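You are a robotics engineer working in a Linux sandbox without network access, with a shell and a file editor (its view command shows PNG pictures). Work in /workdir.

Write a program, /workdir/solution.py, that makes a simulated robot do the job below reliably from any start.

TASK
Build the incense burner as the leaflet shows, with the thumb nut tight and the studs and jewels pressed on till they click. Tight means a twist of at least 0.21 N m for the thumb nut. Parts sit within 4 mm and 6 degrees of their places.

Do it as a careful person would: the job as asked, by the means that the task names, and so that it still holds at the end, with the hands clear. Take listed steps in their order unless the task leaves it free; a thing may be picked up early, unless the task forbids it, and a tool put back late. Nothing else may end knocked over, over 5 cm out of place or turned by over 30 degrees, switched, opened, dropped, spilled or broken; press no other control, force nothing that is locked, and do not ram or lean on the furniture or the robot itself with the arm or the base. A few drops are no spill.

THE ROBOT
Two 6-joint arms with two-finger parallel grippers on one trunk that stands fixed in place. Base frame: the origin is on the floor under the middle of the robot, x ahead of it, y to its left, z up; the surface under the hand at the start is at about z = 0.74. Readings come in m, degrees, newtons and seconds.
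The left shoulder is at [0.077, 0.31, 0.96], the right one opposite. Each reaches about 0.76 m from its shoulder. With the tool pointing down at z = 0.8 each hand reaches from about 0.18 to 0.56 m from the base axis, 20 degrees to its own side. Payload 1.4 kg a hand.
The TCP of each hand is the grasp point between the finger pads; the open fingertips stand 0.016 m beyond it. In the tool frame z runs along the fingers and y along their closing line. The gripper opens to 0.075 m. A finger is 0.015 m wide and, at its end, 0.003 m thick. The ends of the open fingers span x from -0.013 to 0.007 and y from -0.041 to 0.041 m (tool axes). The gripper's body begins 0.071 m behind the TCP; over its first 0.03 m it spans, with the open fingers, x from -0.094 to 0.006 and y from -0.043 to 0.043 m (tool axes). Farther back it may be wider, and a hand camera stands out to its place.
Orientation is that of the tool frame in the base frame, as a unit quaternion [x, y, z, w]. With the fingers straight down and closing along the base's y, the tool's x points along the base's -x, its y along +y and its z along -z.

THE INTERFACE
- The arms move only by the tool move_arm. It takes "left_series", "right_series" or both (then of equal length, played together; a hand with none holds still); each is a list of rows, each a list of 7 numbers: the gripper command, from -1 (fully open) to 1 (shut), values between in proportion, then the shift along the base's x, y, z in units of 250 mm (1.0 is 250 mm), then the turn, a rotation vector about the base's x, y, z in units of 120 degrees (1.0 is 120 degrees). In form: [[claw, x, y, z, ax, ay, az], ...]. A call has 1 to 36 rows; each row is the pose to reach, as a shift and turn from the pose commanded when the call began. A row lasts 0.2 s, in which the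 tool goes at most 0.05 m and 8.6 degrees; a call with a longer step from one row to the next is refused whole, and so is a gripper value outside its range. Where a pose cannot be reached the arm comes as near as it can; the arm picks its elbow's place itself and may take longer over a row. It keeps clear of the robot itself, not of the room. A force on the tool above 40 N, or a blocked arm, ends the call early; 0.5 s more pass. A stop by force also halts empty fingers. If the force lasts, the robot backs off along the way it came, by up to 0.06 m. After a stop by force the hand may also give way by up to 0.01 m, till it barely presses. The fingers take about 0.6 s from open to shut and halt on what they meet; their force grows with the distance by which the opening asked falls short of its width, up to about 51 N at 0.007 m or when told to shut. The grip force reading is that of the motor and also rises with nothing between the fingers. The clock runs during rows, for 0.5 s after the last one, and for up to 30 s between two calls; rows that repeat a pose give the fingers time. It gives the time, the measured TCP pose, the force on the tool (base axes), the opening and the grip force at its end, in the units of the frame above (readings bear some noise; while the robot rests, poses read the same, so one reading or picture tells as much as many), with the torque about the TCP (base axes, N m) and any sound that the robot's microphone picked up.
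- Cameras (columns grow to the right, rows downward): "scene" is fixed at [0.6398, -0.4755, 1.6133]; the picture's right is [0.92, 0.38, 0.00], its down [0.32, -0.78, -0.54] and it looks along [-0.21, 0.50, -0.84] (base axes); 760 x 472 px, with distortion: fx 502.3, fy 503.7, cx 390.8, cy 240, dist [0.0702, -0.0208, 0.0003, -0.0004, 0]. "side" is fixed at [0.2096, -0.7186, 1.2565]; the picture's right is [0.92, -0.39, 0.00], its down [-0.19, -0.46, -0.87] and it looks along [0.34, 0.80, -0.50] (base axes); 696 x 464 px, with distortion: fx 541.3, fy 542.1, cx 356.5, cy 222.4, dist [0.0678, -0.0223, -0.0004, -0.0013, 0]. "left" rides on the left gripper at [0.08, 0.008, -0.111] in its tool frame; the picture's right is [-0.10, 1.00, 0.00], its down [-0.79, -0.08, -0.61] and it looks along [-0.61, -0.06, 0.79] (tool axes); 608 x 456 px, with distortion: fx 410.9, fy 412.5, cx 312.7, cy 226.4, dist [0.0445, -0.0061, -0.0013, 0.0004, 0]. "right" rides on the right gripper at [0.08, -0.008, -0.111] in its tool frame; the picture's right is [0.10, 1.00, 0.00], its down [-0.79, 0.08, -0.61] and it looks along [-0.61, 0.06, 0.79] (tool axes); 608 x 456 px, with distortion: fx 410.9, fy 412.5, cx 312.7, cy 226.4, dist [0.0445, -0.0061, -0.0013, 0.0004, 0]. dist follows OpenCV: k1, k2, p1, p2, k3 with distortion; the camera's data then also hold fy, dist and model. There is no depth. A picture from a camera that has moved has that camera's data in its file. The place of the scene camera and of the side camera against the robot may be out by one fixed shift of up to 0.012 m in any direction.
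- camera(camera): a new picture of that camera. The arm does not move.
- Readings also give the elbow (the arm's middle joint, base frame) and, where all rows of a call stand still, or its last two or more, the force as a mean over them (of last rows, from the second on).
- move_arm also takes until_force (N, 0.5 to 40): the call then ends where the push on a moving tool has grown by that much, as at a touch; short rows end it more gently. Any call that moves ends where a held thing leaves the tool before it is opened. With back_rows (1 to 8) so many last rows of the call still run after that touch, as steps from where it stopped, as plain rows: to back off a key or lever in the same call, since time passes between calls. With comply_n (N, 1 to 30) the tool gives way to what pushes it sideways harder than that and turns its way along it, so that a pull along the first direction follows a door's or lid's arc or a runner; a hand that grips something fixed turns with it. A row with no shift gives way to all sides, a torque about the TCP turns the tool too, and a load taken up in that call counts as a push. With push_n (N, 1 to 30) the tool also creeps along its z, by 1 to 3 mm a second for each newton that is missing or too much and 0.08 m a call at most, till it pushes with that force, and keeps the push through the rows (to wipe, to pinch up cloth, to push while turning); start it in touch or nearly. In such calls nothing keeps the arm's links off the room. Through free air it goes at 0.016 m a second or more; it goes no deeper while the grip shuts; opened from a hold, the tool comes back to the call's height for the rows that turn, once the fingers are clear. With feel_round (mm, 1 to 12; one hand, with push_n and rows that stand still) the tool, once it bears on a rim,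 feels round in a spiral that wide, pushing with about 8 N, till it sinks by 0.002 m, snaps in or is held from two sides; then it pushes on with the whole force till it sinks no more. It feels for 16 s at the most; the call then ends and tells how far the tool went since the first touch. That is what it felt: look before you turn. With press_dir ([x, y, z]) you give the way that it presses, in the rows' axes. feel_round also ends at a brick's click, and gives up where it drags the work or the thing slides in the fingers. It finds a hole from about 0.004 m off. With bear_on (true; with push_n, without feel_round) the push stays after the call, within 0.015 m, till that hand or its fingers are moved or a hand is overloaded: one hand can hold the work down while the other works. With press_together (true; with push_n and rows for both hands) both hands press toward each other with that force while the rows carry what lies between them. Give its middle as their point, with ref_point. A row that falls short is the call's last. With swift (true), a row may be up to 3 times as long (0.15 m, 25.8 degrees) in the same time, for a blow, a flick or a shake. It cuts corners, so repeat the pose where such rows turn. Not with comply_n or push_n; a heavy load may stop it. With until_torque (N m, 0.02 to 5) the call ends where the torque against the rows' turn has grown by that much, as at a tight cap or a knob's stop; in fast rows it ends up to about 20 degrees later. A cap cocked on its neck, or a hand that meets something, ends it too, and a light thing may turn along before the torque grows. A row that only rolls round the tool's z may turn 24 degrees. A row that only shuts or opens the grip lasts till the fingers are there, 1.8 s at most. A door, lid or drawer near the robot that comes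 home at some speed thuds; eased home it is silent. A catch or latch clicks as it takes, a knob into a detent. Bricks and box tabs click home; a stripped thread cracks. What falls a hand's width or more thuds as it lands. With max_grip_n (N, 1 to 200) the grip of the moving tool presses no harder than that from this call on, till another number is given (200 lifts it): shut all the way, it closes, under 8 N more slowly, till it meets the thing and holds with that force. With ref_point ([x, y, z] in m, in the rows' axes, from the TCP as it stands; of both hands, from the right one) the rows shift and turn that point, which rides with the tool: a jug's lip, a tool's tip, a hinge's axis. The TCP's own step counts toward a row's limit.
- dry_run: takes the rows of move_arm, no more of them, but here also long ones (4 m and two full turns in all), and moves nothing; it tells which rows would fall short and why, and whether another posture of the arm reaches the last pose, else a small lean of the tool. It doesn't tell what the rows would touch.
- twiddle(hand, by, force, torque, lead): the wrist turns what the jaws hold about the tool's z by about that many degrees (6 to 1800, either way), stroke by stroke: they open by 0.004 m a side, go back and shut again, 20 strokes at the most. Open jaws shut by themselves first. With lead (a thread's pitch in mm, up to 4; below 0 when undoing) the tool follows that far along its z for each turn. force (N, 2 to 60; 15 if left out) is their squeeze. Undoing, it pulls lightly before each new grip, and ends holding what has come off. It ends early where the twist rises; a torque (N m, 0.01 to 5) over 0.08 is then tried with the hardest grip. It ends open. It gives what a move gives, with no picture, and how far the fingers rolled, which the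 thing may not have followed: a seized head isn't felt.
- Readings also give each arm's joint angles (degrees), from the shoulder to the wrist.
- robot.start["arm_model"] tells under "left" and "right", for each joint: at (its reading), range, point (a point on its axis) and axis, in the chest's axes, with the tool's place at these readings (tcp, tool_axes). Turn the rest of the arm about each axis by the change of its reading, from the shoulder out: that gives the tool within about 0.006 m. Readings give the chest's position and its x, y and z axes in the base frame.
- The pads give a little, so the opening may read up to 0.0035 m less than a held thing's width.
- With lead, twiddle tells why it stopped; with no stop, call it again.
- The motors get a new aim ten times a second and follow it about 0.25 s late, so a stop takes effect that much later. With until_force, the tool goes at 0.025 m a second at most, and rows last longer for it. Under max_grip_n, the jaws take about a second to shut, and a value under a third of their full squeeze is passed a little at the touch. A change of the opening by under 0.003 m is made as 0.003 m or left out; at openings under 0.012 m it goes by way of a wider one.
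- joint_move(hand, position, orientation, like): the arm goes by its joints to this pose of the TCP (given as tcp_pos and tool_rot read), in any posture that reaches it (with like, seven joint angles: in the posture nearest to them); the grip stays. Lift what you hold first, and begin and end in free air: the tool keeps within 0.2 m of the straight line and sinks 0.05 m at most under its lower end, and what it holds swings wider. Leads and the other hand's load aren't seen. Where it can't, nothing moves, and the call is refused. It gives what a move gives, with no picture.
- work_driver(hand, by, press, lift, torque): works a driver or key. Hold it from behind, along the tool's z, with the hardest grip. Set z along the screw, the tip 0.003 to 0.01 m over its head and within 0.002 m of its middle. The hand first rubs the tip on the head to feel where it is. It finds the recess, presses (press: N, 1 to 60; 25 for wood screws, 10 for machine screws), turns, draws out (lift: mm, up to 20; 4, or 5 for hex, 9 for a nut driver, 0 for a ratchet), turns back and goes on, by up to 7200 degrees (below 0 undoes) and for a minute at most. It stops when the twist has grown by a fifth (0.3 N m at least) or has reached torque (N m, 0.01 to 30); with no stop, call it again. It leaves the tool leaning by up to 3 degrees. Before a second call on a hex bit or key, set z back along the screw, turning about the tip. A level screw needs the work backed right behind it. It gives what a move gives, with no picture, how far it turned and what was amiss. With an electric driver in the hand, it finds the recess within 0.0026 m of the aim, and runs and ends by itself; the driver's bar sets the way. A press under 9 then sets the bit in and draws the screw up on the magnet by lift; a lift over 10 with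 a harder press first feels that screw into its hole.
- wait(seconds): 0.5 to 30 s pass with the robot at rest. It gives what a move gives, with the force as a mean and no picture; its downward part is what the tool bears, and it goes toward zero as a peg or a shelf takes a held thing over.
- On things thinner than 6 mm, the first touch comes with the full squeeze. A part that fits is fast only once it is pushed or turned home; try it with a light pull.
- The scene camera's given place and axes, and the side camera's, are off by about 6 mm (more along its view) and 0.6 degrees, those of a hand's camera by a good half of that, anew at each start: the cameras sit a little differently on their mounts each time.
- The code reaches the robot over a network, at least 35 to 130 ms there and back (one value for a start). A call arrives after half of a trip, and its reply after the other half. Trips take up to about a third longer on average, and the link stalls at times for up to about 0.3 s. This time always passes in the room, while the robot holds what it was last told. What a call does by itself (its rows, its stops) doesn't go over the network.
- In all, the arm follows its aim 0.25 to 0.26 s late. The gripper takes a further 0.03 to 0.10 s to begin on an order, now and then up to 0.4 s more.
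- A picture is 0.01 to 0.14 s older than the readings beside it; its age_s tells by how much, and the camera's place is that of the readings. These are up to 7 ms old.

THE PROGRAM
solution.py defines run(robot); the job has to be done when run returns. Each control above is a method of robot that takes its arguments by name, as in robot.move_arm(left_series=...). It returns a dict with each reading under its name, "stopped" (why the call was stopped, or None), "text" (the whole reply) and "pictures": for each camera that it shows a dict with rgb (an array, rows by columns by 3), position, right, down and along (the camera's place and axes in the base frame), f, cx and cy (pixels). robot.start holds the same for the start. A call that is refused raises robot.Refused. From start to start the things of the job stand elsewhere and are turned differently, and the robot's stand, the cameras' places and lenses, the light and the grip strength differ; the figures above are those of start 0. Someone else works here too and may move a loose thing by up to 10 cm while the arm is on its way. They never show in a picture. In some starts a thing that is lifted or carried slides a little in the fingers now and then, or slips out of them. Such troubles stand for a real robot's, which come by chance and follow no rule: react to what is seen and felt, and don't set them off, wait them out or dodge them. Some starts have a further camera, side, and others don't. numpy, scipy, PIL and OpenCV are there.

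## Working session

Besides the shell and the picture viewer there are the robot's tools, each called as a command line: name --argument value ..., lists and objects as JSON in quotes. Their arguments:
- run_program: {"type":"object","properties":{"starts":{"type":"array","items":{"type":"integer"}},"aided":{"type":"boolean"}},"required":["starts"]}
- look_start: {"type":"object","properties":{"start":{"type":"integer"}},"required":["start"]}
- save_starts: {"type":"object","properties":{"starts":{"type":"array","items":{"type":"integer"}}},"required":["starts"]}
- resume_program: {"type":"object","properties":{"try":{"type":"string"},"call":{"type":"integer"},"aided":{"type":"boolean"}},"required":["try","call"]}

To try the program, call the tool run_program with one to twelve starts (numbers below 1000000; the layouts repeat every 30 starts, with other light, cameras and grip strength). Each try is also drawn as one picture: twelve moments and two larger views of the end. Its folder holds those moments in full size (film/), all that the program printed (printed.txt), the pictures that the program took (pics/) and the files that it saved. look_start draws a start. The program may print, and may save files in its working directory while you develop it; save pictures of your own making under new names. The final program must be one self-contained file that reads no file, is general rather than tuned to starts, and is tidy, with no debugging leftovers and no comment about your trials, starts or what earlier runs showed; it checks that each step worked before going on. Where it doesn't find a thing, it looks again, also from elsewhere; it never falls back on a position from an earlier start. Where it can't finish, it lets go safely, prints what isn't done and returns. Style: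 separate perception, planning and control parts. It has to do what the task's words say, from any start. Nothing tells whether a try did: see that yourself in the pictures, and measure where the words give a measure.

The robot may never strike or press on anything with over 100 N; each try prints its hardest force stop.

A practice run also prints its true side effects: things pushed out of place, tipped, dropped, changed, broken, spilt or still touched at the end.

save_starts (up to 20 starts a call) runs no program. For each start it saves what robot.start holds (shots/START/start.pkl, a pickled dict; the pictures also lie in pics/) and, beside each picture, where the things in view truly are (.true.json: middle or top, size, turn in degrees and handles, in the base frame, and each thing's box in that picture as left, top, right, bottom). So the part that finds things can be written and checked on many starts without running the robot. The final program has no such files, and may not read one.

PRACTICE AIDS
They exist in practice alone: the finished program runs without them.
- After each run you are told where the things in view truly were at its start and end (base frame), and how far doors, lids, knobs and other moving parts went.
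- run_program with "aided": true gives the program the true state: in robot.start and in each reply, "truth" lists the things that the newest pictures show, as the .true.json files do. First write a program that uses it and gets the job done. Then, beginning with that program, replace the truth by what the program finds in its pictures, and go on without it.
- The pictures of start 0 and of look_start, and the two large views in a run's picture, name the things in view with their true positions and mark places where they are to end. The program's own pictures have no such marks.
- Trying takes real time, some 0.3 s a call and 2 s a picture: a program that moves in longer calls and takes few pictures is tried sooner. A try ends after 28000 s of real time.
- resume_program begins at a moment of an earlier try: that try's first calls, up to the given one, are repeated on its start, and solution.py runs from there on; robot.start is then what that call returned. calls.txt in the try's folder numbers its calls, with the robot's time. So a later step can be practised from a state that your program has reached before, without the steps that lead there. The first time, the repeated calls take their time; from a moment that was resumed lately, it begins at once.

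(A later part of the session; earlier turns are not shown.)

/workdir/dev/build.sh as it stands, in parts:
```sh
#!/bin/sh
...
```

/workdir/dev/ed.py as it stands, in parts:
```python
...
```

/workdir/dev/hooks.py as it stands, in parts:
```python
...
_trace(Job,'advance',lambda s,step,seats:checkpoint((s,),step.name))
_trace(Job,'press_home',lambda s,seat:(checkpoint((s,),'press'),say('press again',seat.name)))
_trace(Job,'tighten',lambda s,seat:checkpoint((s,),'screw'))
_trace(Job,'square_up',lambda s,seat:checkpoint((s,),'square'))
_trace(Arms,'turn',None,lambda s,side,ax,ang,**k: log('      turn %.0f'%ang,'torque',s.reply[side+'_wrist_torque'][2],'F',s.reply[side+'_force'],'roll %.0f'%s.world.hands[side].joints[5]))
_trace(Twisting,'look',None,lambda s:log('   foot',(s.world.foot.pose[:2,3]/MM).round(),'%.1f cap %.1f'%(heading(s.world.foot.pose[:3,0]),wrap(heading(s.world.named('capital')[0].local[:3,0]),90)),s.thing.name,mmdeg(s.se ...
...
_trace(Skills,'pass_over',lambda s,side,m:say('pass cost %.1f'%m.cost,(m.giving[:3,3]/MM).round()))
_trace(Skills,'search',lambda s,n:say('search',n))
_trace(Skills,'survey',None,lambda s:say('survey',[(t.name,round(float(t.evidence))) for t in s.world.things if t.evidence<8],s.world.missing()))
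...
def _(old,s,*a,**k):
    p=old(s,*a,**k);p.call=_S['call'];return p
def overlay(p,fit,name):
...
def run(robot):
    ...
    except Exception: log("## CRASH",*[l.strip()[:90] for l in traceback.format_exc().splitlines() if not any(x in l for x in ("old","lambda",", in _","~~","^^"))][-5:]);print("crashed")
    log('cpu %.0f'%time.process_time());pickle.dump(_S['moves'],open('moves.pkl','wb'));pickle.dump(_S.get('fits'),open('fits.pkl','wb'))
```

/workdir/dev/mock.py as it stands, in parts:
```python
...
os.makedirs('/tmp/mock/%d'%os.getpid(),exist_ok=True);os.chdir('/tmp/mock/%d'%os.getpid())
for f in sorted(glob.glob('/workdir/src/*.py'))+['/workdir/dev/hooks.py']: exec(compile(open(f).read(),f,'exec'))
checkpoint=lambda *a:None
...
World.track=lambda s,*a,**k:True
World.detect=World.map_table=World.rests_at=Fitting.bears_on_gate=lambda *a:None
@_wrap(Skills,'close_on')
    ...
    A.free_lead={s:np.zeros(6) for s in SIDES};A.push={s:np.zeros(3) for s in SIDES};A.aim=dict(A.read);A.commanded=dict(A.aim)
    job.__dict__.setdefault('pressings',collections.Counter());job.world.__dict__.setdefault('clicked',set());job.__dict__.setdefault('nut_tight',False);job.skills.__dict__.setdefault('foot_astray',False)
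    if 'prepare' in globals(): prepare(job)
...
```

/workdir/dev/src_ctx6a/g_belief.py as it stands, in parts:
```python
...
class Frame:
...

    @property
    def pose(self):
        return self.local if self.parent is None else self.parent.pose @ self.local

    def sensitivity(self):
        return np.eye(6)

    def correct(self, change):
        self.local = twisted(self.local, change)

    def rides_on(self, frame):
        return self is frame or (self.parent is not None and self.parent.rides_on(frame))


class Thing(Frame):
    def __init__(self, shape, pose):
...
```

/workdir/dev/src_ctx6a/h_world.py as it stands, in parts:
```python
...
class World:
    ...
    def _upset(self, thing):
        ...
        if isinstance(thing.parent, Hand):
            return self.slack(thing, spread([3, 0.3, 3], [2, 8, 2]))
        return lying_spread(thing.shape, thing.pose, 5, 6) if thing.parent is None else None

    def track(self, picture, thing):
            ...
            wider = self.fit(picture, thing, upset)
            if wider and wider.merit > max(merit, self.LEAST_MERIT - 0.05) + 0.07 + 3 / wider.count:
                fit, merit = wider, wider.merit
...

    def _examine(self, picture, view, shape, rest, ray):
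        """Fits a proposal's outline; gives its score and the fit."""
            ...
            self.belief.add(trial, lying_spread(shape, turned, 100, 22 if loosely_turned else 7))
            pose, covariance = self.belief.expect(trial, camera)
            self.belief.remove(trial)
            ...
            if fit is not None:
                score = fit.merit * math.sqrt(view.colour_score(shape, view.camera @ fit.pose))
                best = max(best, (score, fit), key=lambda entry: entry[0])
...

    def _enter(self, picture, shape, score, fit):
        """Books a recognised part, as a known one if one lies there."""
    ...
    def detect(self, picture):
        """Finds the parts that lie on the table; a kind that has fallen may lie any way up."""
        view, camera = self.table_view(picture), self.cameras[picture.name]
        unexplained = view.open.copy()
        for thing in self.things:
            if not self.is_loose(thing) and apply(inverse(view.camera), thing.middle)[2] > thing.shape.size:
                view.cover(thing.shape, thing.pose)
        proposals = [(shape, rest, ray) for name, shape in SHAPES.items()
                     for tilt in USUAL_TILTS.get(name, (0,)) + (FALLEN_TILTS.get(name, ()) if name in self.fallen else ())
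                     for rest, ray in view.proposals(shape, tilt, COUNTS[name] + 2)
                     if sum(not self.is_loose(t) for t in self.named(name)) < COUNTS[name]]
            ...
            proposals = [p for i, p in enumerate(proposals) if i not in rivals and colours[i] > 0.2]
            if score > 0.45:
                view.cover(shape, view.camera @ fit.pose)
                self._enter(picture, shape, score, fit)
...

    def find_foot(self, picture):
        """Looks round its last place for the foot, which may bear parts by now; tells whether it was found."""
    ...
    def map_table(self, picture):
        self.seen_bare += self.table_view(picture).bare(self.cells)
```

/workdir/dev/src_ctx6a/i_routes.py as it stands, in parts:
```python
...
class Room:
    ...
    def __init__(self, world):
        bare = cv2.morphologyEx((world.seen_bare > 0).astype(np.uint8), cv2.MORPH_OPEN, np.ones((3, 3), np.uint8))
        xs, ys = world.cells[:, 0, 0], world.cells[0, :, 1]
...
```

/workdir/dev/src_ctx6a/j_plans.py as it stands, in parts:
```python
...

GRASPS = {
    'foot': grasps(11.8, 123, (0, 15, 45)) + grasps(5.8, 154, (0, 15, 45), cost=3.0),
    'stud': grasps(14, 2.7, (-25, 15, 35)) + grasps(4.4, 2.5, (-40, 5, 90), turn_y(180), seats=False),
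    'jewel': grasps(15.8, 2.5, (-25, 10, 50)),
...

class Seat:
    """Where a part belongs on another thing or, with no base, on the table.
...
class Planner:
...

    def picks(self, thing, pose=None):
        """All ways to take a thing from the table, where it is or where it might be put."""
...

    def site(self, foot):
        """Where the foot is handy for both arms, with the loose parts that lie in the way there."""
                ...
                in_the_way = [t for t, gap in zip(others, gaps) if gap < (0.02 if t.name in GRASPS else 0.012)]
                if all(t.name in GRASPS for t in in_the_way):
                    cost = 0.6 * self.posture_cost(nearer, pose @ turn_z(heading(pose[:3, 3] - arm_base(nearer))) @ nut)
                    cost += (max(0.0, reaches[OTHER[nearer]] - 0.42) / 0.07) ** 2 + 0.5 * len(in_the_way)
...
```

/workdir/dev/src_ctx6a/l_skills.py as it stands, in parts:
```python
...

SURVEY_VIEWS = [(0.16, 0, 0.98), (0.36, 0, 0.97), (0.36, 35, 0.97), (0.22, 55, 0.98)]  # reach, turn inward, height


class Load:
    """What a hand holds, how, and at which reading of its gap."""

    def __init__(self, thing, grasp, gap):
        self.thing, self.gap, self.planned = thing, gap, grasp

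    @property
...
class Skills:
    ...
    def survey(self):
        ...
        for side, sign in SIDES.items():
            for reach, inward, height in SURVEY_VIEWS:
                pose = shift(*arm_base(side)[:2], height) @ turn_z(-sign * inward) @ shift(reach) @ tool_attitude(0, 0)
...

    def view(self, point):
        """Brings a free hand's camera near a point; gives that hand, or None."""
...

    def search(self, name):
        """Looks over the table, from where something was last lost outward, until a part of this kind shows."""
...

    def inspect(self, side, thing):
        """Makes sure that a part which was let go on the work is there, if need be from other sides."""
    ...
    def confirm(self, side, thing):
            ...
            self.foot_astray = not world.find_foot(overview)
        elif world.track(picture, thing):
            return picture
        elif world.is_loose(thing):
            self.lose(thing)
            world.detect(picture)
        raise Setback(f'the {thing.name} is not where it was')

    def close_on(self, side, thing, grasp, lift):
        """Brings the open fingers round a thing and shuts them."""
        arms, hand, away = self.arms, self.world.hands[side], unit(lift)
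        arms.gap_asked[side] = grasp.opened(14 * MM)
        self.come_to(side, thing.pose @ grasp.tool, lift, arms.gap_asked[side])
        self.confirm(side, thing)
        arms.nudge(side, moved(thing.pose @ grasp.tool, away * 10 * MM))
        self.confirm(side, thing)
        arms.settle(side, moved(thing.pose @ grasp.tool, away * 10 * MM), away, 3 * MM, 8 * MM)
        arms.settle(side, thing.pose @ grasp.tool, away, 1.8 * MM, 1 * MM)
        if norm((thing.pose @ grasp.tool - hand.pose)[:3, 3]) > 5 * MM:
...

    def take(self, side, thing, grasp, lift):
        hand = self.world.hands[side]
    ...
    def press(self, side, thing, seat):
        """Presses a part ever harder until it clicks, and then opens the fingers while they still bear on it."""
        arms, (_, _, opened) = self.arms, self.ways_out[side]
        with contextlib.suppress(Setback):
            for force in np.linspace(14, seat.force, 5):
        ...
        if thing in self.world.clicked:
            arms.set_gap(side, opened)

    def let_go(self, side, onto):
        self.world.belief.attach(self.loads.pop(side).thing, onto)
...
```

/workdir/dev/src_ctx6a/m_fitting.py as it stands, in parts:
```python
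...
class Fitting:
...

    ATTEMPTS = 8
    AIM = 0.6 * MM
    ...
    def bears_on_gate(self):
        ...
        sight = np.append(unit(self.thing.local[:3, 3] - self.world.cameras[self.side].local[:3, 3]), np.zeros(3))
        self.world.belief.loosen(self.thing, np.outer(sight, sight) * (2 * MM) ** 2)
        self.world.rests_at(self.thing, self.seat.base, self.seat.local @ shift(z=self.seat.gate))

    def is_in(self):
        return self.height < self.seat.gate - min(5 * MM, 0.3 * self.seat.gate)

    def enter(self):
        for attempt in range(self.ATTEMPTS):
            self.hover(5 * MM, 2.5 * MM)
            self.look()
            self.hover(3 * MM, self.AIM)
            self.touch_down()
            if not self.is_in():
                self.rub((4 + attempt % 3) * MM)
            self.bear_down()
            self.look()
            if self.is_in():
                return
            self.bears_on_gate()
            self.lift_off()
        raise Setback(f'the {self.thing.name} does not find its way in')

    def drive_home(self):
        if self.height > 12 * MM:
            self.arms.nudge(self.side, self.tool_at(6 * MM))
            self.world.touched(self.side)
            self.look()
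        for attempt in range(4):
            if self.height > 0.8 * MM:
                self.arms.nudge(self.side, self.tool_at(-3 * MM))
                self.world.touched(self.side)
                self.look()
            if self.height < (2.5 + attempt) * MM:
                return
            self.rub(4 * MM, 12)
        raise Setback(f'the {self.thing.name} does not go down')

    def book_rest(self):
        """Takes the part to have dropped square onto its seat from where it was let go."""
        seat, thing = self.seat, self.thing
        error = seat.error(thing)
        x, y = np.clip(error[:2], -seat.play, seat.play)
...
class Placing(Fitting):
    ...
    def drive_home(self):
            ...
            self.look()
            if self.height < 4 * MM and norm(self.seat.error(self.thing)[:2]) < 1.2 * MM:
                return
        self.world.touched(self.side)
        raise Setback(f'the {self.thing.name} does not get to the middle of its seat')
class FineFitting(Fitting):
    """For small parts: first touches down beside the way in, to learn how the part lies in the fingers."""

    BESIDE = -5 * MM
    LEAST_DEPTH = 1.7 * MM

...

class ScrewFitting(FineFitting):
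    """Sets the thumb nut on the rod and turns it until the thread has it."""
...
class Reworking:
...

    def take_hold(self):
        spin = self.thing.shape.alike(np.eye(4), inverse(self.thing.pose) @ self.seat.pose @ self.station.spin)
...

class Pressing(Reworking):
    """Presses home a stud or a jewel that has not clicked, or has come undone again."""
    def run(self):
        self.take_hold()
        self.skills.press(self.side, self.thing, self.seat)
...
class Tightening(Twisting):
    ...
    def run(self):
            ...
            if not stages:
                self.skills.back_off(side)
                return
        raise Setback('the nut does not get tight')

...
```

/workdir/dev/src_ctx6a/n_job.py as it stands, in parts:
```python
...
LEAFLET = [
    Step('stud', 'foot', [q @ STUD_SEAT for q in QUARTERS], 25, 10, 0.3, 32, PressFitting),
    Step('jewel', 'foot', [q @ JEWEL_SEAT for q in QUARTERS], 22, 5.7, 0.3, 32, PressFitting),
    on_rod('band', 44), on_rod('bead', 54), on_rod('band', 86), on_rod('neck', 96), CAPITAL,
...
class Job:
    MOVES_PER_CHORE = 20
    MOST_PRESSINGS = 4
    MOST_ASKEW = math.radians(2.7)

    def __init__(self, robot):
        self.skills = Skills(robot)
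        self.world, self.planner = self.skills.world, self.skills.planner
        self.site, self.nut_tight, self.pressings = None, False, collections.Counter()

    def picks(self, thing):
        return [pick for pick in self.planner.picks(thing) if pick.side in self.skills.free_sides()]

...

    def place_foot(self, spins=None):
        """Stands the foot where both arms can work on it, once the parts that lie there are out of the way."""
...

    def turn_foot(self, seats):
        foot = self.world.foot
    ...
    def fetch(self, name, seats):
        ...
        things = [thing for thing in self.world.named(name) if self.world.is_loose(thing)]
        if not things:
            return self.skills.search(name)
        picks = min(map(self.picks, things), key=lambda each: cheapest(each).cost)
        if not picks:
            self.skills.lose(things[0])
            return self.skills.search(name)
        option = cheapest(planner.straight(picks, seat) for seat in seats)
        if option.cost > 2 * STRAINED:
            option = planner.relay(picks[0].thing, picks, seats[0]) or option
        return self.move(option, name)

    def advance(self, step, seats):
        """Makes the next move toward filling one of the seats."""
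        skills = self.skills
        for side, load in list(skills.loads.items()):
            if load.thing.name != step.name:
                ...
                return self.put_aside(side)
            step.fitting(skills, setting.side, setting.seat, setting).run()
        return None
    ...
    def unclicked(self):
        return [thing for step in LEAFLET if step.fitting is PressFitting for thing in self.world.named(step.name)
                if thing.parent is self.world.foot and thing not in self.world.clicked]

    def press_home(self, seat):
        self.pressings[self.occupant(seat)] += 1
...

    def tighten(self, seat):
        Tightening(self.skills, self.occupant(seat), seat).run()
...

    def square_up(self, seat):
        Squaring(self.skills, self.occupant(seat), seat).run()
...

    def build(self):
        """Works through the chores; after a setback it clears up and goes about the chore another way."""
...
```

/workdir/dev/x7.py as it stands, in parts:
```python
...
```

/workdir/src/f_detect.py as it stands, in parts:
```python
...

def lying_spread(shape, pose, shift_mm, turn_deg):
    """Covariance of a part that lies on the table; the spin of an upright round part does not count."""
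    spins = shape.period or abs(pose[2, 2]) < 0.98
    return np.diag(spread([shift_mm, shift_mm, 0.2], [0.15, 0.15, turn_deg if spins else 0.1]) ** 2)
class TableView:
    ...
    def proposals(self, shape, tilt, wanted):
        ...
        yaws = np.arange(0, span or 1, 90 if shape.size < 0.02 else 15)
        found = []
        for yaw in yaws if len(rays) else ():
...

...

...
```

View /workdir/dev/v.png

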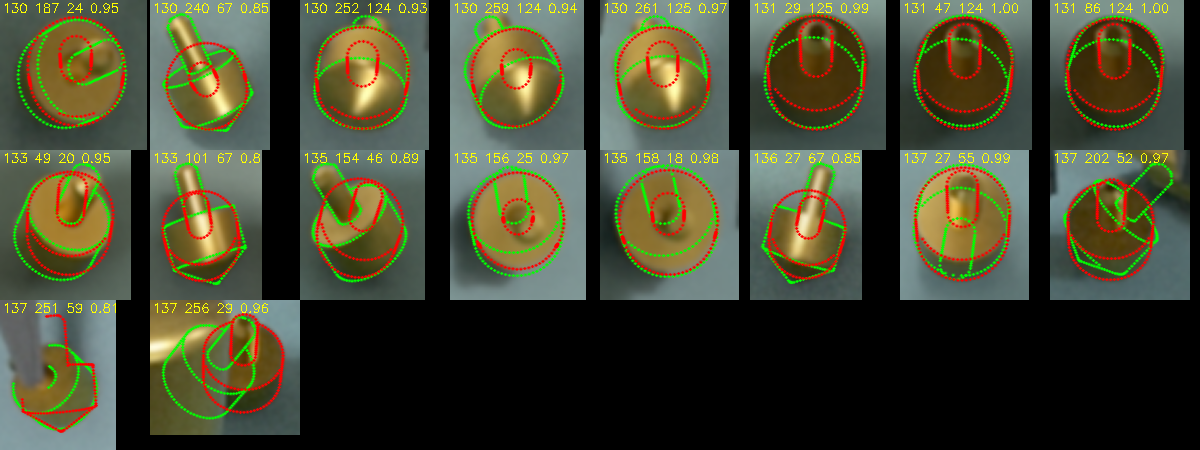

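```bash
cd /workdir && python - <<'E'
exec(open('/workdir/dev/load.py').read())
for v in [(0.16,10,.98,0,0),(0.28, 15, 0.98, 60, 15),(0.28, 0, 0.98, 0, 0),(0.4, 0, 0.98, -30, 15),(0.32, 0, 0.98, -60, 15),(0.36, 15, 0.98, -90, 0),(0.28, 45, 0.98, -90, 0)]:
    reach,inward,height,swing,tilt=v;side='left';sign=1
    pose=shift(*arm_base(side)[:2],height)@turn_z(-sign*inward)@shift(reach)@tool_attitude(-sign*swing,0)
    pose[:3,:3]=(turn_z(-sign*inward)@turn_y(-tilt)@turn_z(sign*inward)@pose)[:3,:3]
    q=solve_joints(side,pose,0);print(q.round(),body_room(side,q,5*MM))
print(tool_pose('left',PARKED)[:3,3])
E
grep -n "def \|^class " src/a_geometry.py src/b_shapes.py | cut -d: -f3- | tr -s ' ' | tr '\n' ';' | cut -c1-2000; sed -n '/^class Shape/,/def outline/p' src/b_shapes.py
```

```text
[-10. -15. 118.  77.  -0.   0.] 0.05000000000000002
[-23.  -7. 111.  60.   2.  52.] 0.12913025490424346
[ 0. 11. 92. 77.  0.  0.] 0.10300000000000002
[  3.  23.  76.  66.  -1. -27.] 0.134759895691953
[  7.   2. 103.  60.  -2. -53.] 0.15104170878236334
[ -8.  20.  81.  79.   0. -83.] 0.1399146424317329
[-36.   2. 102.  75.   0. -81.] 0.12971797481680392
[0.22 0.3  0.98]
def norm(v):;def unit(v):;def wrap(angle, period=360.0):;def heading(v):;def angle_between(a, b):;def shift(x=0.0, y=0.0, z=0.0):;def _plane_turn(i, j, angle):;def turn_x(angle):;def turn_y(angle):;def turn_z(angle):;def inverse(pose):;def apply(pose, points):;def moved(pose, offset=(0, 0, 0), rotation=None):;def twisted(pose, twist):;def twist_between(start, end):;def cross_matrix(v):;def lever(offset):;def twist_axes(rotation):;def pose_from_reading(position, quaternion):;def spread(shift_mm, turn_deg):;def along_polyline(corners, spacing):;class Solid:; def __init__(self, form, colour, profile, pose=None, fourfold=False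, stretch=0.0, outlined=True, crisp=True):; def _tabulate_distance(self):; def distance(self, points):; def _ring(self, radius, height, spacing):; def _corners(self, radius, height):; def creases(self, spacing):; def limbs(self, eye, spacing):;def rod(form, colour, radius, bottom, top, bore=0.0, **options):;def bored(colour, bore, outside, chamfer=1.3):;def at_mm(x, y, z):;def circle(radius, pose):;class Shape:; def __init__(self, name, solids, marks=(), period=0, edges_below=1.0, coloured=(-1.0, 1.0)):; def _spacing_on(self, solid):; def distance(self, points):; def alike(self, pose, other):; def first_hit(self, origins, directions, lengths):; def hides(self, eye, points):; def outline(self, eye):;
class Shape:
    """A kind of part: solids, and marks (polyline, normal) that repeat on all four sides.

    `period` is the turn after which it looks the same (0: round); `coloured` is
    the range of heights in which it shows its main material.
    """

    def __init__(self, name, solids, marks=(), period=0, edges_below=1.0, coloured=(-1.0, 1.0)):
        self.name, self.solids, self.period = name, solids, period
        rows = [s.creases(3 * MM)[:, 0] for s in solids]
        cloud = np.concatenate(rows)
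        self.low, self.high = cloud.min(0), cloud.max(0)
        self.centre = np.array([0, 0, (self.low[2] + self.high[2]) / 2])
        self.size = np.linalg.norm(cloud - self.centre, axis=1).max()
        self.radius = np.linalg.norm(cloud[:, :2], axis=1).max()
        cell = min(max(self.size / 4, 4 * MM), 14 * MM)
        self.cloud = cloud[np.unique(np.round(cloud / cell), axis=0, return_index=True)[1]]
        plain = cloud[(cloud[:, 2] > coloured[0]) & (cloud[:, 2] < coloured[1])]
        directions = np.array([(turn_z(a) @ turn_y(b))[:3, 2] for a in range(15, 360, 30) for b in (15, 70, 110, 165)])
        self.bulk, *self.hulls = (c[np.unique((c @ directions.T).argmax(0))] for c in [plain] + rows)
        self.spacing = self.size / 18
        creases = [(s.creases(self._spacing_on(s)), s.crisp) for s in solids if s.outlined]
        rows = [edges for edges, _ in creases]
        sharp = [crisp & (np.einsum('ij,ij->i', e[:, 2], e[:, 3]) < math.cos(math.radians(36))) for e, crisp in creases]
        low = np.concatenate(rows)[:, 0, 2] < edges_below
        rows, self.sharp = [np.concatenate(rows)[low]], np.concatenate(sharp)[low]
        for (line, normal), q in itertools.product(marks, QUARTERS):
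            points, tangents = along_polyline(apply(q, line), self.spacing)
            facing = np.tile(q[:3, :3] @ normal, (len(points), 1))
            rows.append(np.stack([points, tangents, facing, facing], 1))
        self.edges = np.concatenate(rows)
        self.sharp = np.concatenate([self.sharp, np.ones(len(self.edges) - len(self.sharp), bool)])

    def _spacing_on(self, solid):
        return min(self.spacing, max(2 * MM, solid.profile[:, 0].max() / 2))

    def distance(self, points):
        return np.minimum.reduce([s.distance(points) for s in self.solids])

    def alike(self, pose, other):
        """Of the poses in which the shape looks the same as in `pose`, the one nearest to `other`."""
        between = pose[:3, :3].T @ other[:3, :3]
        spin = heading([between[0, 0] + between[1, 1], between[1, 0] - between[0, 1]])
        return pose @ turn_z(spin - wrap(spin, self.period) if self.period else spin)

    def first_hit(self, origins, directions, lengths):
        """How far rays go before they enter the shape; infinity for those that do not."""
        toward = self.centre - origins
        middle = np.einsum('ij,ij->i', toward, directions)
        half = np.sqrt(np.maximum(self.size ** 2 - np.einsum('ij,ij->i', toward, toward) + middle ** 2, 0))
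        travelled, end = np.maximum(middle - half, 0), np.minimum(middle + half, lengths)
        hit = np.full(len(origins), np.inf)
        live = np.flatnonzero(travelled < end)
        stride = np.arange(6) * min(max(self.size / 60, 0.4 * MM), 1.5 * MM)
        while len(live):
            reach = travelled[live, None] + stride
            gap = self.distance(origins[live, None] + directions[live, None] * reach[..., None])
            inside = gap < -0.1 * MM
            entered = inside.any(1)
            hit[live[entered]] = reach[entered, inside[entered].argmax(1)]
            travelled[live] = reach[:, -1] + np.maximum(gap[:, -1], stride[1])
            live = live[~entered & (travelled[live] < end[live])]
        return hit

    def hides(self, eye, points):
        sight = eye - points
        length = np.linalg.norm(sight, axis=1)
        return np.isfinite(self.first_hit(points, sight / length[:, None], length))

    def outline(self, eye):
```

```bash
cd /workdir && PYTHONPATH=dev python - <<'E'
from ed import *
# ---- perception
span('f','    def lies(self','    def bare(self','''    def likely_lies(self, shape, tilts, ray):
        """The distinct resting poses, each with its rating and its ray, whose silhouettes best fill a patch of colour."""
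        pixel, distance = self.picture.project(ray), norm(self.ground(ray) - self.camera[:3, 3])
        half = int(1.7 * self.picture.focal[0] * shape.size / distance) + 2
        slack, width = half // 3, 2 * half + 1
        patch = np.stack(np.meshgrid(*[np.arange(-half - slack, half + slack + 1)] * 2), -1) + pixel.round()
        likeness = self.picture.lookup(self.likeness, patch) * self.picture.lookup(self.open, patch)[..., None]
        stands_out = likeness[..., [solid.colour for solid in shape.solids]].max(-1) - likeness[..., TABLE]
        found, kept = [], []
        for rest in (resting(shape, tilt, yaw) for tilt in tilts if tilt % 180 for yaw in range(0, 360, 15)):
            mask = self.silhouette(shape, moved(rest, self.places(shape, rest, ray)), pixel - half, (width, width))
            sums = cv2.matchTemplate(stands_out.astype(np.float32), mask.astype(np.float32), cv2.TM_CCORR)
            _, filled, _, place = cv2.minMaxLoc(sums)
            found.append((filled, rest, self.picture.rays(pixel.round() + place - slack)))
        found.sort(key=lambda entry: -entry[0])
        for filled, rest, through in found:
            if filled > 0.9 * found[0][0] and all(angle_between(rest[:3, 2], other[1][:3, 2]) > 30 for other in kept):
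                kept.append((filled / found[0][0], rest, through))
        return kept[:4]

''')
sub('f','''def lying_spread(shape, pose, shift_mm, turn_deg):''','''def is_tilted(pose):
    return abs(pose[2, 2]) < 0.98


def lying_spread(shape, pose, shift_mm, turn_deg):''')
sub('f','spins = shape.period or abs(pose[2, 2]) < 0.98','spins = shape.period or is_tilted(pose)')
span('h','    def _examine(','            pose, covariance = self.belief.expect(trial','''    def tilts(self, name):
        return USUAL_TILTS.get(name, (0,)) + (FALLEN_TILTS.get(name, ()) if name in self.fallen else ())

    def _examine(self, picture, view, shape, proposed, through):
        """Fits a proposal's outline, that of a tilted part in its likeliest lies; gives the score and the fit."""
        camera, best = self.cameras[picture.name], (0.0, None)
        lies = view.likely_lies(shape, self.tilts(shape.name), through) if is_tilted(proposed) else [(1, proposed, through)]
        for rating, rest, ray in lies:
            trial = Thing(shape, moved(rest, view.places(shape, rest, ray)))
            self.belief.add(trial, lying_spread(shape, rest, 100, 15 if shape.size < 0.02 else 7))
''')
sub('h','score = fit.merit * math.sqrt(view','score = fit.merit * rating ** 2 * math.sqrt(view')
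sub('h','''    def _enter(self, picture''','''    def lies_otherwise(self, picture, thing):
        """Whether a near picture shows a tilted part turned otherwise than was thought; if so, that is booked."""
        view, shape = self.table_view(picture), thing.shape
        ray = unit(apply(inverse(view.camera) @ thing.pose, shape.bulk.mean(0)))
        score, fit = self._examine(picture, view, shape, thing.pose, ray)
        turned = score > self.LEAST_MERIT and angle_between((view.camera @ fit.pose)[:3, 2], thing.pose[:3, 2]) > 20
        if turned:
            self.lay(thing, view.camera @ fit.pose, 10, 20)
            self.accept(picture, thing, fit)
        return turned

    def _enter(self, picture''')
sub('h','''        view, camera = self.table_view(picture), self.cameras[picture.name]
        unexplained = view.open.copy()
        for thing in self.things:
            if not self.is_loose(thing) and apply(inverse(view.camera), thing.middle)[2] > thing.shape.size:
                view.cover(thing.shape, thing.pose)
        proposals = [(shape, rest, ray) for name, shape in SHAPES.items()
                     for tilt in USUAL_TILTS.get(name, (0,)) + (FALLEN_TILTS.get(name, ()) if name in self.fallen else ())
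''','''        known = [thing for thing in self.things if not self.is_loose(thing)
                 or (thing.evidence > 8 and thing.shape.size > 0.03 and self.track(picture, thing))]
        view, camera = self.table_view(picture), self.cameras[picture.name]
        unexplained = view.open.copy()
        for thing in known:
            if apply(inverse(view.camera), thing.middle)[2] > thing.shape.size:
                view.cover(thing.shape, thing.pose)
        proposals = [(shape, rest, ray) for name, shape in SHAPES.items() for tilt in self.tilts(name)
''')
sub('h','            if score > 0.45:\n                view.cover','            if score > self.LEAST_MERIT:\n                view.cover')
sub('h','''            return self.slack(thing, spread([3, 0.3, 3], [2, 8, 2]))
''','''            slide = np.append(thing.parent.pose[2, :3] * [3 * MM, 0, 3 * MM], np.zeros(3))
            return np.outer(slide, slide) + self.slack(thing, spread([1, 0.3, 1], [2, 8, 2]))
''')
sub('h','+ 0.07 + 3 / wider.count','+ 0.09 + 3 / wider.count')
sub('h','''        self.seen_bare += self.table_view(picture).bare(self.cells)
''','''        self.seen_bare += self.table_view(picture).bare(self.cells)

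    def table_top(self):
        """Which cells were seen bare or with a part on them."""
        top = self.seen_bare > 0
        for thing in self.things:
            top |= (np.linalg.norm(self.cells[..., :2] - thing.middle[:2], axis=-1) < thing.shape.radius) & (thing.evidence > 4)
        return top
''')
sub('i','(world.seen_bare > 0).astype','world.table_top().astype')
# ---- survey
span('l','SURVEY_VIEWS =','\n\n\nclass Load','''# Postures of the left arm from which its camera sees its half of the table; the right arm's are their mirror images.
SURVEY_POSTURES = np.array([(-10, -15, 118, 77, 0, 0), (-23, -7, 111, 60, 0, 52), (0, 11, 92, 77, 0, 0),
                            (3, 23, 76, 66, 0, -27), (7, 2, 103, 60, 0, -53), (-8, 20, 81, 79, 0, -83),
                            (-36, 2, 102, 75, 0, -81)], float)''')
span('l','            for reach, inward, height in SURVEY','    def view(self','''            for posture in SURVEY_POSTURES:
                arms.follow(side, [posture * [sign, 1, 1, 1, sign, sign]])
                self.scan(side)
            arms.follow(side, [PARKED])
        if not world.named('foot'):
            self.search('foot')
        world.foot = world.named('foot')[0]

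    def scan(self, name):
        picture = self.arms.picture(name)
        self.world.detect(picture)
        self.world.map_table(picture)
        self.planner.room = Room(self.world)

''')
sub('l','''        self.confirm(side, thing)
        arms.nudge(side, moved(thing.pose @ grasp.tool, away * 10 * MM))
''','''        picture = self.confirm(side, thing)
        if self.world.is_loose(thing) and is_tilted(thing.pose) and self.world.lies_otherwise(picture, thing):
            raise Setback(f'the {thing.name} lies another way round')
        arms.nudge(side, moved(thing.pose @ grasp.tool, away * 10 * MM))
''')
# ---- grasps
sub('j',"grasps(14, 2.7, (-25, 15, 35)) + grasps(4.4, 2.5, (-40, 5, 90)","grasps(13.8, 2.7, (-25, 15, 35)) + grasps(4.4, 3.8, (-40, 5, 90)")
# ---- fitting
sub('m','ATTEMPTS = 8','ATTEMPTS = 7')
sub('m','''        self.world.belief.loosen(self.thing, np.outer(sight, sight) * (2 * MM) ** 2)
''','''        give = self.world.slack(self.thing, spread([0.6, 0.1, 0.6], [0.5, 1.5, 0.5]))
        self.world.belief.loosen(self.thing, np.outer(sight, sight) * (2 * MM) ** 2 + give)
''')
sub('m','''            if self.height < 4 * MM and norm(self.seat.error(self.thing)[:2]) < 1.2 * MM:
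''','''            if self.height < 4 * MM and norm(self.seat.error(self.thing)[:2]) < 1.2 * MM:
                self.skills.open_up(self.side)
''')
sub('l','''        arms, (_, _, opened) = self.arms, self.ways_out[side]
''','''        arms = self.arms
''')
sub('l','''            arms.set_gap(side, opened)

''','''            self.open_up(side)

    def open_up(self, side):
        self.arms.set_gap(side, self.ways_out[side][2])

''')
sub('m','''                self.skills.back_off(side)
                return
''','''                self.look()
                self.skills.back_off(side)
                self.look()
                return
''')
E
grep -n "gap l\|gap r" runs/028_start131/log.txt | head -12 | cut -c1-60 | tr '\n' ';'; grep -h "gap . 0.0" runs/028_*/log.txt | awk '{printf "%d\n",$6+0.5}' | sort -n | uniq -c | tr '\n' ';'
```

```text
1:[3]      gap l 5.0 -> 5.9 0.0;2:[6]      gap r 5.0 -> 5.9 0.1;13:[33]      gap l 0.0 -> 12.5 53.6;15:[35]      gap l 18.4 -> 18.3 0.1;21:[42]      gap l 0.0 -> 12.5 54.4;23:[44]      gap l 18.4 -> 18.3 0.0;29:[51]      gap l 0.0 -> 12.5 53.9;31:[53]      gap l 18.4 -> 18.3 0.0;37:[60]      gap l 0.0 -> 12.5 53.5;39:[62]      gap l 18.4 -> 18.3 0.0;46:[69]      gap l 0.0 -> 12.5 54.2;50:[71]      gap l 18.4 -> 18.3 0.0;      5 0;     25 3;      1 4;      5 7;      5 11;     28 12;     11 13;     12 14;     21 15;      5 17;      1 23;      5 24;     28 26;      6 27;     38 28;      1 29;      2 35;      6 36;      7 37;      4 45;     10 46;      1 47;      3 53;      3 55;
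```

```bash
cd /workdir && PYTHONPATH=dev python - <<'E'
from ed import *
span('l','        arms.settle(side, thing.pose @ grasp.tool, away, 1.8','    def take(self','''        for _ in range(2):
            arms.settle(side, thing.pose @ grasp.tool, away, 1.8 * MM, 1 * MM)
            if norm((thing.pose @ grasp.tool - hand.pose)[:3, 3]) > 5 * MM:
                break
            arms.set_gap(side, FULL_GAP if grasp.inside else 0.0)
            excess = hand.gap - grasp.width
            if abs(excess) < 4 * MM and hand.gap > 1.2 * MM:
                return
            if not loose or grasp.inside:
                break
            self.open_up(side)
            thing.local = moved(thing.local, UP * math.copysign(2.5 * MM, excess))
        if loose:
            world.lay(thing, thing.pose, 4, 20)
        raise Setback(f'the {thing.name} is not in the fingers')

''')
sub('l','''        arms, hand, away = self.arms, self.world.hands[side], unit(lift)
''','''        world, arms, hand, away = self.world, self.arms, self.world.hands[side], unit(lift)
        loose = world.is_loose(thing)
''')
sub('l','if self.world.is_loose(thing) and is_tilted(thing.pose) and self.world.lies_otherwise','if loose and is_tilted(thing.pose) and world.lies_otherwise')
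sub('l','"""Brings the open fingers round a thing and shuts them."""','"""Brings the open fingers round a thing and shuts them; if the gap is wrong, once more higher or lower."""')
span('l','        elif world.track(picture, thing):','        raise Setback(f\'the {thing.name} is not where','''        else:
            if world.is_loose(thing):
                world.track(picture, world.foot)
            if world.track(picture, thing):
                return picture
            if world.is_loose(thing):
                self.lose(thing)
                world.detect(picture)
''')
sub('l','''        self.thing, self.gap, self.planned = thing, gap, grasp
''','''        self.thing, self.gap, self.planned, self.tries = thing, gap, grasp, 0
''')
sub('l','''        self.planner.room = Room(self.world)

''','''        self.planner.room = Room(self.world)
        return picture

''')
span('l','    def search(self','    def inspect(self','''    def search(self, name, seats=()):
        """Looks from where something was last lost outward, until a part of this kind shows on the table or a seat."""
        world = self.world
        points = [p for p in world.cells[6::14, 4::18].reshape(-1, 3) if self.planner.room.holds(p[0] - 0.05, p[1], -0.1)]
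        points.sort(key=lambda p: norm(p - self.lost_at))
        for point in [self.lost_at] + [seat.pose[:3, 3] for seat in seats] + points:
            side = self.view(point)
            picture = side and self.scan(side)
            if any(world.is_loose(thing) and thing.evidence > 2 for thing in world.named(name)):
                return
            if picture and seats and world.track_foot(picture) and any(world.shows_on(picture, seat) for seat in seats):
                return
        raise Setback(f'no further {name} is to be seen')

''')
sub('h','''    def find_foot(self''','''    def shows_on(self, picture, seat):
        """Whether a picture shows a part on a seat that was thought empty; if so, that is booked."""
        thing = Thing(SHAPES[seat.name], seat.local)
        thing.parent = seat.base
        self.candidates.append(self.belief.add(thing, np.diag(spread(1, [0.5, 0.5, 2]) ** 2)))
        fit = self.fit(picture, thing)
        if fit and fit.count > 50 and fit.merit > 0.57:
            self.accept(picture, thing, fit)
            self._choose_things()
        else:
            self.forget(thing)
        return thing in self.things

    def find_foot(self''')
# fitting classes
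sub('m','''    ATTEMPTS = 7
''','''    ATTEMPTS = 7
    TRIES_PER_GRIP = 1
''')
sub('m','''        self.look()
        self.enter()
''','''        self.look()
        self.load.tries += 1
        self.enter()
''')
sub('m','''    """For small parts: first touches down beside the way in, to learn how the part lies in the fingers."""

    BESIDE = -5 * MM
''','''    """For small parts, which are brought down with a measured push."""

''')
span('m','''    def is_in(self):
        return self.height < self.seat.gate - self.LEAST_DEPTH''','class ScrewFitting','''    def is_in(self):
        return -3 * MM < self.height < self.seat.gate - self.LEAST_DEPTH and self.aside < 5.5 * MM

    def bears_on_gate(self):
        if self.aside < 8.5 * MM and abs(self.height - self.seat.gate) < 5 * MM:
            super().bears_on_gate()

    def feel_depth(self):
        """Touches down beside the way in, to learn how deep the part lies in the fingers."""
        self.hover(3 * MM, 1.2 * MM, -5.5 * MM)
        self.touch_down()
        self.look()
        self.bears_on_gate()
        self.lift_off()


class PressFitting(FineFitting):
    """Presses a part on till it clicks."""

    def drive_home(self):
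        self.skills.press(self.side, self.thing, self.seat)
        if self.thing not in self.world.clicked:
            self.look()
            if not self.is_in():
                raise Setback(f'the {self.thing.name} has missed its seat')


class StudFitting(PressFitting):
    """A stud has come through two hands, so its place in the fingers is less sure, and a new grip is dear."""

    TRIES_PER_GRIP = 3

    def enter(self):
        self.feel_depth()
        super().enter()


''')
sub('m','''        self.look()
        super().enter()

    def drive_home(self):
        self.arms.turn''','''        self.look()
        self.feel_depth()
        super().enter()

    def drive_home(self):
        self.arms.turn''')
span('m','    def take_hold(self):','class Pressing(','''    @property
    def hold(self):
        spin = self.thing.shape.alike(np.eye(4), inverse(self.thing.pose) @ self.seat.pose @ self.station.spin)
        return self.side, self.thing, self.grasp.spun(spin), self.station.lift


class Lifting(Reworking):
    """Takes a part that sits amiss off its seat again."""

    def run(self):
        self.skills.take(*self.hold)
        self.skills.back_off(self.side)


''')
sub('m','self.take_hold()','self.skills.close_on(*self.hold)',0)
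# job
sub('n',"25, 10, 0.3, 32, PressFitting","25, 9.9, 0.3, 32, StudFitting")
sub('n',"22, 5.7, 0.3, 32, PressFitting","22, 6.4, 0.3, 32, PressFitting")
sub('n','if step.fitting is PressFitting for','if issubclass(step.fitting, PressFitting) for')
span('n','    MOVES_PER_CHORE = 20','    def picks(self','''    MOVES_PER_CHORE = 20
    MOST_REWORKS = 4
    MOST_ASIDE, MOST_ASKEW = 2.8 * MM, math.radians(2.7)

    def __init__(self, robot):
        self.skills = Skills(robot)
        self.world, self.planner = self.skills.world, self.skills.planner
        self.site, self.nut_tight, self.reworks = None, False, collections.Counter()
        self.hemmed_in, self.doubted = set(), set()

''')
span('n','    def place_foot(self','    def turn_foot(self','''    def clear_away(self, thing, keep_clear):
        planner, picks = self.planner, self.picks(thing)
        spots = planner.free_spots(thing, [cheapest(picks).side], [keep_clear], 3) if picks else []
        option = cheapest(planner.carry(picks, seat) for seat in planner.table_seats(thing, spots))
        if not option:
            self.hemmed_in.add(thing)
        self.move(option, thing.name)

    def make_room(self, thing):
        """Moves away whatever lies nearest to a part that no hand gets at."""
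        self.hemmed_in.add(thing)
        nearest = min((t for t in self.world.things if t.parent is None and t.name in GRASPS and t not in self.hemmed_in),
                      key=lambda t: norm((t.middle - thing.middle)[:2]) - t.shape.size)
        if nearest is self.world.foot:
            self.place_foot()
        else:
            self.clear_away(nearest, Thing(nearest.shape, nearest.pose))

    def place_foot(self, spins=None):
        """Stands the foot where both arms can work on it, once the parts that lie there are out of the way."""
        planner, foot = self.planner, self.world.foot
        site = planner.site(foot, self.hemmed_in)
        if not site:
            self.hemmed_in.clear()
            raise Setback('there is no room for the foot')
        self.site = site.pose
        for thing in site.in_the_way:
            self.clear_away(thing, Thing(foot.shape, site.pose))
        seat = Seat('foot', None, foot.shape.alike(site.pose, foot.pose), 2 * HOVER, spins=spins)
        self.move(planner.carry(self.picks(foot), seat), 'foot')

''')
span('n','        if not things:\n            return self.skills.search','    def advance(self','''        if not things:
            return self.skills.search(name, seats if name in self.world.fallen else ())
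        thing, picks = min(((thing, self.picks(thing)) for thing in things), key=lambda entry: cheapest(entry[1]).cost)
        option = cheapest(planner.straight(picks, seat) for seat in seats)
        if option.cost > 2 * STRAINED:
            option = planner.relay(thing, picks, seats[0]) or option or cheapest(picks).then(0, seat=seats[0])
        if option:
            return self.move(option, name)
        self.doubted ^= {name}
        if name not in self.doubted:
            return self.make_room(thing)
        self.skills.lose(thing)
        return self.skills.search(name)

''')
span('n','    def press_home(self','    def tighten(self','''    def rework(self, kind, seat):
        self.reworks[self.occupant(seat)] += 1
        kind(self.skills, self.occupant(seat), seat).run()

''')
span('n','    def square_up(self','    def build(self','''    def sits_amiss(self, thing, seat):
        error = seat.error(thing)
        return norm(error[:3]) > self.MOST_ASIDE or norm(error[3:]) > self.MOST_ASKEW

    def chores(self):
        """Yields what is still to be done, in the leaflet's order: words for it, a method and its arguments."""
        for step in LEAFLET:
            seats = step.seats(self.world)
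            for seat, thing in zip(seats, map(self.occupant, seats)):
                if self.world.riders(thing) == [thing] and self.reworks[thing] < self.MOST_REWORKS:
                    if thing in self.unclicked():
                        yield f'press a {step.name} home', self.rework, (Pressing, seat)
                    elif step.base != 'foot' and self.sits_amiss(thing, seat):
                        yield f'set the {step.name} right', self.rework, (Lifting, seat)
            empty = [seat for seat in seats if self.occupant(seat) is None]
            if empty:
                yield f'fit {len(empty)} more {step.name}', self.advance, (step, empty)
            if step is NUT:
                if not self.nut_tight:
                    yield 'tighten the nut', self.tighten, seats
                seat, = CAPITAL.seats(self.world)
                capital = self.occupant(seat)
                if (abs(seat.error(capital)[5]) > self.MOST_ASKEW and self.world.riders(capital) == [capital]
                        and self.reworks[capital] < self.MOST_REWORKS):
                    yield 'square up the capital', self.rework, (Squaring, seat)

''')
sub('j','def site(self, foot):','def site(self, foot, hemmed_in):')
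sub('j','''                if all(t.name in GRASPS for t in in_the_way):
''','''                if all(t.name in GRASPS for t in in_the_way) and all(
                        gap > 0.06 for t, gap in zip(others, gaps) if t in hemmed_in):
''')
sub('j','''class Seat:''','''RESCUE_GRASPS = {
    'jewel': all_round(15.8, 4), 'band': all_round(37.6, 5), 'bead': all_round(47.6, 16),
    'neck': all_round(26, 4) + all_round(55.4, 19), 'nut': all_round(28.4, 10.5) + all_round(12, 2),
    'capital': all_round(47, 18), 'liner': all_round(53, 12), 'grate': all_round(12.6, 15) + all_round(42, 1),
    'lid': all_round(17.4, 41) + all_round(52, 4),
}


class Seat:''')
sub('j','''}


RESCUE_GRASPS''','''}
RESCUE_GRASPS''')
sub('j','''GRASPS = {
    'foot':''','''def all_round(width, height):
    """Grasps from every side on the diameter at that height, for a part that has fallen over."""
    attitudes = [tool_attitude(0, tilt) for tilt in range(-180, 180, 15)]
    return [Grasp(at_mm(0, 0, height) @ a @ shift(*-PAD), -a[:3, 2], width * MM, 1.0, False, False) for a in attitudes]


GRASPS = {
    'foot':''')
sub('j','''        found = []
        for side in SIDES:
            obstacles = self.obstacles(side, [thing])
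            for grasp in GRASPS[thing.name]:
''','''        found, rescues = [], RESCUE_GRASPS.get(thing.name, []) if lying.pose[2, 2] < 0.9 else []
        for side in SIDES:
            obstacles = self.obstacles(side, [thing])
            for grasp in GRASPS[thing.name] + rescues:
''')
sub('dev/hooks.py',"_trace(Job,'press_home',lambda s,seat:(checkpoint((s,),'press'),say('press again',seat.name)))","_trace(Job,'rework',lambda s,k,seat:(checkpoint((s,),'rework'),say('refit',k.__name__,seat.name,mmdeg(seat.error(s.occupant(seat))))))")
sub('dev/hooks.py',"_trace(Job,'square_up',lambda s,seat:checkpoint((s,),'square'))\n","_trace(Job,'make_room',lambda s,t:say('search room for',t.name))\n")
sub('dev/hooks.py',"lambda s,n:say('search',n)","lambda s,n,*a:say('search',n)")
sub('dev/hooks.py',"p=old(s,*a,**k);p.call=_S['call'];return p","p=old(s,*a,**k);p.call=_S['call'];_S.setdefault('shots',{})[p.call]={h:(v.joints,v.gap) for h,v in s.world.hands.items()};return p")
sub('dev/hooks.py',"pickle.dump(_S.get('fits')","pickle.dump(_S.get('shots'),open('shots.pkl','wb'));pickle.dump(_S.get('fits')")
sub('dev/mock.py',"job.__dict__.setdefault('pressings',collections.Counter());","job.__dict__.setdefault('reworks',collections.Counter());job.__dict__.setdefault('hemmed_in',set());job.__dict__.setdefault('doubted',set());")
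sub('dev/mock.py',"World.detect=World.map_table=","World.lies_otherwise=World.detect=World.map_table=")
E
cat dev/mock_extra.py; python dev/mock.py 'runs/028_start13[04]/cp/0025*'
```

```text
_pr=plan_route
def plan_route(o,goal,**k):
    r=_pr(o,goal,**k)
    if r is None and _S.setdefault('nf',0)<int(os.environ.get('NF',0)):
        _S['nf']+=1;h=o.hand;print('NOWAY',h.side,h.joints.round(),goal.round(),'clear',[round(o.clearance(h.joints+(goal-h.joints)*u)/MM) for u in np.linspace(0,1,12)])
        for q in (h.joints,goal):
            b=np.concatenate([h.balls(q),carried(h.pose_at(q),o.load)]);g=o.gaps(b);i=g.argmin();print('   ball',i,'of',2*len(FINGER_BALLS),len(h.balls()),(b[i]/MM).round(),'room',o.room.distance(b[i:i+1,:3])/MM-b[i,3]/MM,'arm',ball_gaps(b[i:i+1],o.other_arm)/MM)
        for dz in (.02,.04,.09,.16):
            q=h.joints_for(moved(h.pose,UP*dz));print('   up',dz,q if q is None else round(o.clearance(q)/MM),end='')
        print()
    return r
028_start130 ok calls 500 cpu 33 moves 23 {}
028_start134 ok calls 455 cpu 29 moves 21 {}
```

```bash
cd /workdir && PYTHONPATH=dev python - <<'E'
from ed import *
sub('n',"if self.world.riders(thing) == [thing] and self.reworks[thing] < self.MOST_REWORKS:","if thing is not None and self.reworks[thing] < self.MOST_REWORKS:")
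sub('n',"elif step.base != 'foot' and self.sits_amiss","elif thing is self.latest and step.base != 'foot' and self.sits_amiss")
sub('n',"self.hemmed_in, self.doubted = set(), set()","self.latest, self.hemmed_in, self.doubted = None, set(), set()")
sub('n',"            step.fitting(skills, setting.side","            self.latest = skills.loads[setting.side].thing\n            step.fitting(skills, setting.side")
sub('dev/mock.py',"job.__dict__.setdefault('doubted',set());","job.__dict__.setdefault('doubted',set());job.__dict__.setdefault('latest',None);")
sub('dev/x7.py','=6','=10')
E
python dev/mock.py 'runs/028_start134/cp/0025*'; bash dev/build.sh dev/xlib.py dev/x7.py; python dev/t18.py 028s133 0251 251 stud | tail -8; df -h /workdir | tail -1; du -sh runs
```

```text
028_start134 ok calls 455 cpu 28 moves 21 {}
stud tilt 90 az 170 [ 516. -171.  746.] score 0.62 merit 0.77 sup 0.77 col 0.71
stud tilt 90 az 170 [ 516. -171.  746.] score 0.63 merit 0.77 sup 0.77 col 0.71
nut tilt 0 az -8 [708. -48. 740.] score 0.04 merit 0.20 sup 0.24 col 0.05
grate tilt 0 az -8 [731. -30. 740.] score 0.08 merit 0.33 sup 0.38 col 0.06
washer tilt 0 az -179 [717. -22. 740.] score 0.02 merit 0.28 sup 0.31 col 0.00
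washer tilt 0 az 137 [716.  -6. 740.] score 0.02 merit 0.47 sup 0.50 col 0.00
nut tilt 0 az 12 [707. -29. 740.] score 0.05 merit 0.23 sup 0.26 col 0.04
[('stud', array([560., 132., 746.]), np.float64(1.1)), ('stud', array([ 617., -360.,  746.]), np.float64(2.7)), ('stud', array([ 647., -326.,  746.]), np.float64(1.4)), ('stud', array([ 515., -171.,  746.]), np.float64(6.2))]
/dev/vda        252G  3.3G   78G   5% /
1.8G	runs
```

```bash
cd /workdir && PYTHONPATH=dev python - <<'E'
from ed import *
sub('j',"    'jewel': all_round(15.8, 4),","    'stud': all_round(13.8, 3.7), 'jewel': all_round(15.8, 4),")
sub('h',"thing.evidence > 8 and thing.shape.size","thing.evidence > 5 and thing.shape.size")
E
cat > dev/t22.py <<'E'
exec(open('/workdir/dev/load.py').read())
import collections
S=collections.defaultdict(list)
for s in (130,131,133,134,137):
    run='028s%d'%s
    for name in ('liner','lid','grate','body','nut'):
      for f in [f for f in fits(run) if f[2]==name and not f[8]][:1]:
        p=shot(run,f[0],f[5],f[6]);cam=p.nominal;v=TableView(p,cam,np.zeros((p.height,p.width),bool));sh=SHAPES[name]
        S[name].append(v.colour_score(sh,cam@f[3]))
        if name=='liner':
            for k,alt in (('box',Shape('liner',sh.solids[:1],period=90)),('low',Shape('liner',sh.solids,period=90,coloured=(-1,.0345)))): S[k].append(v.colour_score(alt,cam@f[3]))
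    print(s,[(t.name,round(t.evidence)) for t in restore('runs/028_start%d/cp/0025*'%s)[0].world.things if t.shape.size>.022])
for k,v in S.items(): print(k,np.array(v))
E
python dev/t22.py;python dev/mock.py 'runs/028_start13[35]/cp/0025*'; grep "move stud" /tmp/mock/028_start133.txt
```

```text
130 [('bead', 57), ('strip', 49), ('foot', 44), ('lid', 24), ('grate', 20), ('liner', 14), ('capital', 13), ('neck', 10), ('body', 7)]
131 [('bead', 47), ('strip', 45), ('grate', 44), ('foot', 42), ('lid', 31), ('capital', 27), ('neck', 23), ('liner', 20), ('body', 14)]
133 [('strip', 55), ('lid', 44), ('foot', 41), ('grate', 33), ('capital', 17), ('bead', 14), ('liner', 13), ('body', 10), ('neck', 1)]
134 [('strip', 70), ('lid', 54), ('capital', 43), ('foot', 39), ('neck', 30), ('liner', 23), ('bead', 18), ('body', 18), ('grate', 9)]
137 [('strip', 71), ('grate', 55), ('capital', 37), ('liner', 34), ('lid', 31), ('neck', 22), ('body', 18), ('bead', 17), ('foot', 16)]
liner [0.6  0.79 0.8  0.78 0.83]
box [0.34 0.7  0.73 0.73 0.78]
low [0.73 0.72 0.71 0.65 0.76]
lid [0.94 0.78 0.84 0.96 0.3 ]
grate [0.97 0.74 0.18 0.69 0.5 ]
body [0.07 0.06 0.01 0.17 0.1 ]
nut [0.75 0.86 0.65 0.94 0.97]
028_start133 ok calls 447 cpu 27 moves 20 {}
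028_start135 ok calls 483 cpu 27 moves 23 {}
[36] ## move stud right cost 5.7 tilt 5 [415. 167. 749.] to [312. -78. 760.] passes
[74] ## move stud right cost 7.2 tilt 5 [ 499. -156.  749.] to [312. -78. 760.] passes
[112] ## move stud right cost 7.2 tilt 0 [ 492. -279.  749.] to [312. -78. 760.] passes
[149] ## move stud left cost 6.0 tilt 0 [610.  76. 749.] to [312. -78. 760.] passes
```

```bash
cd /workdir && bash dev/build.sh dev/xlib.py dev/x7.py
```

```text
(no output)
```

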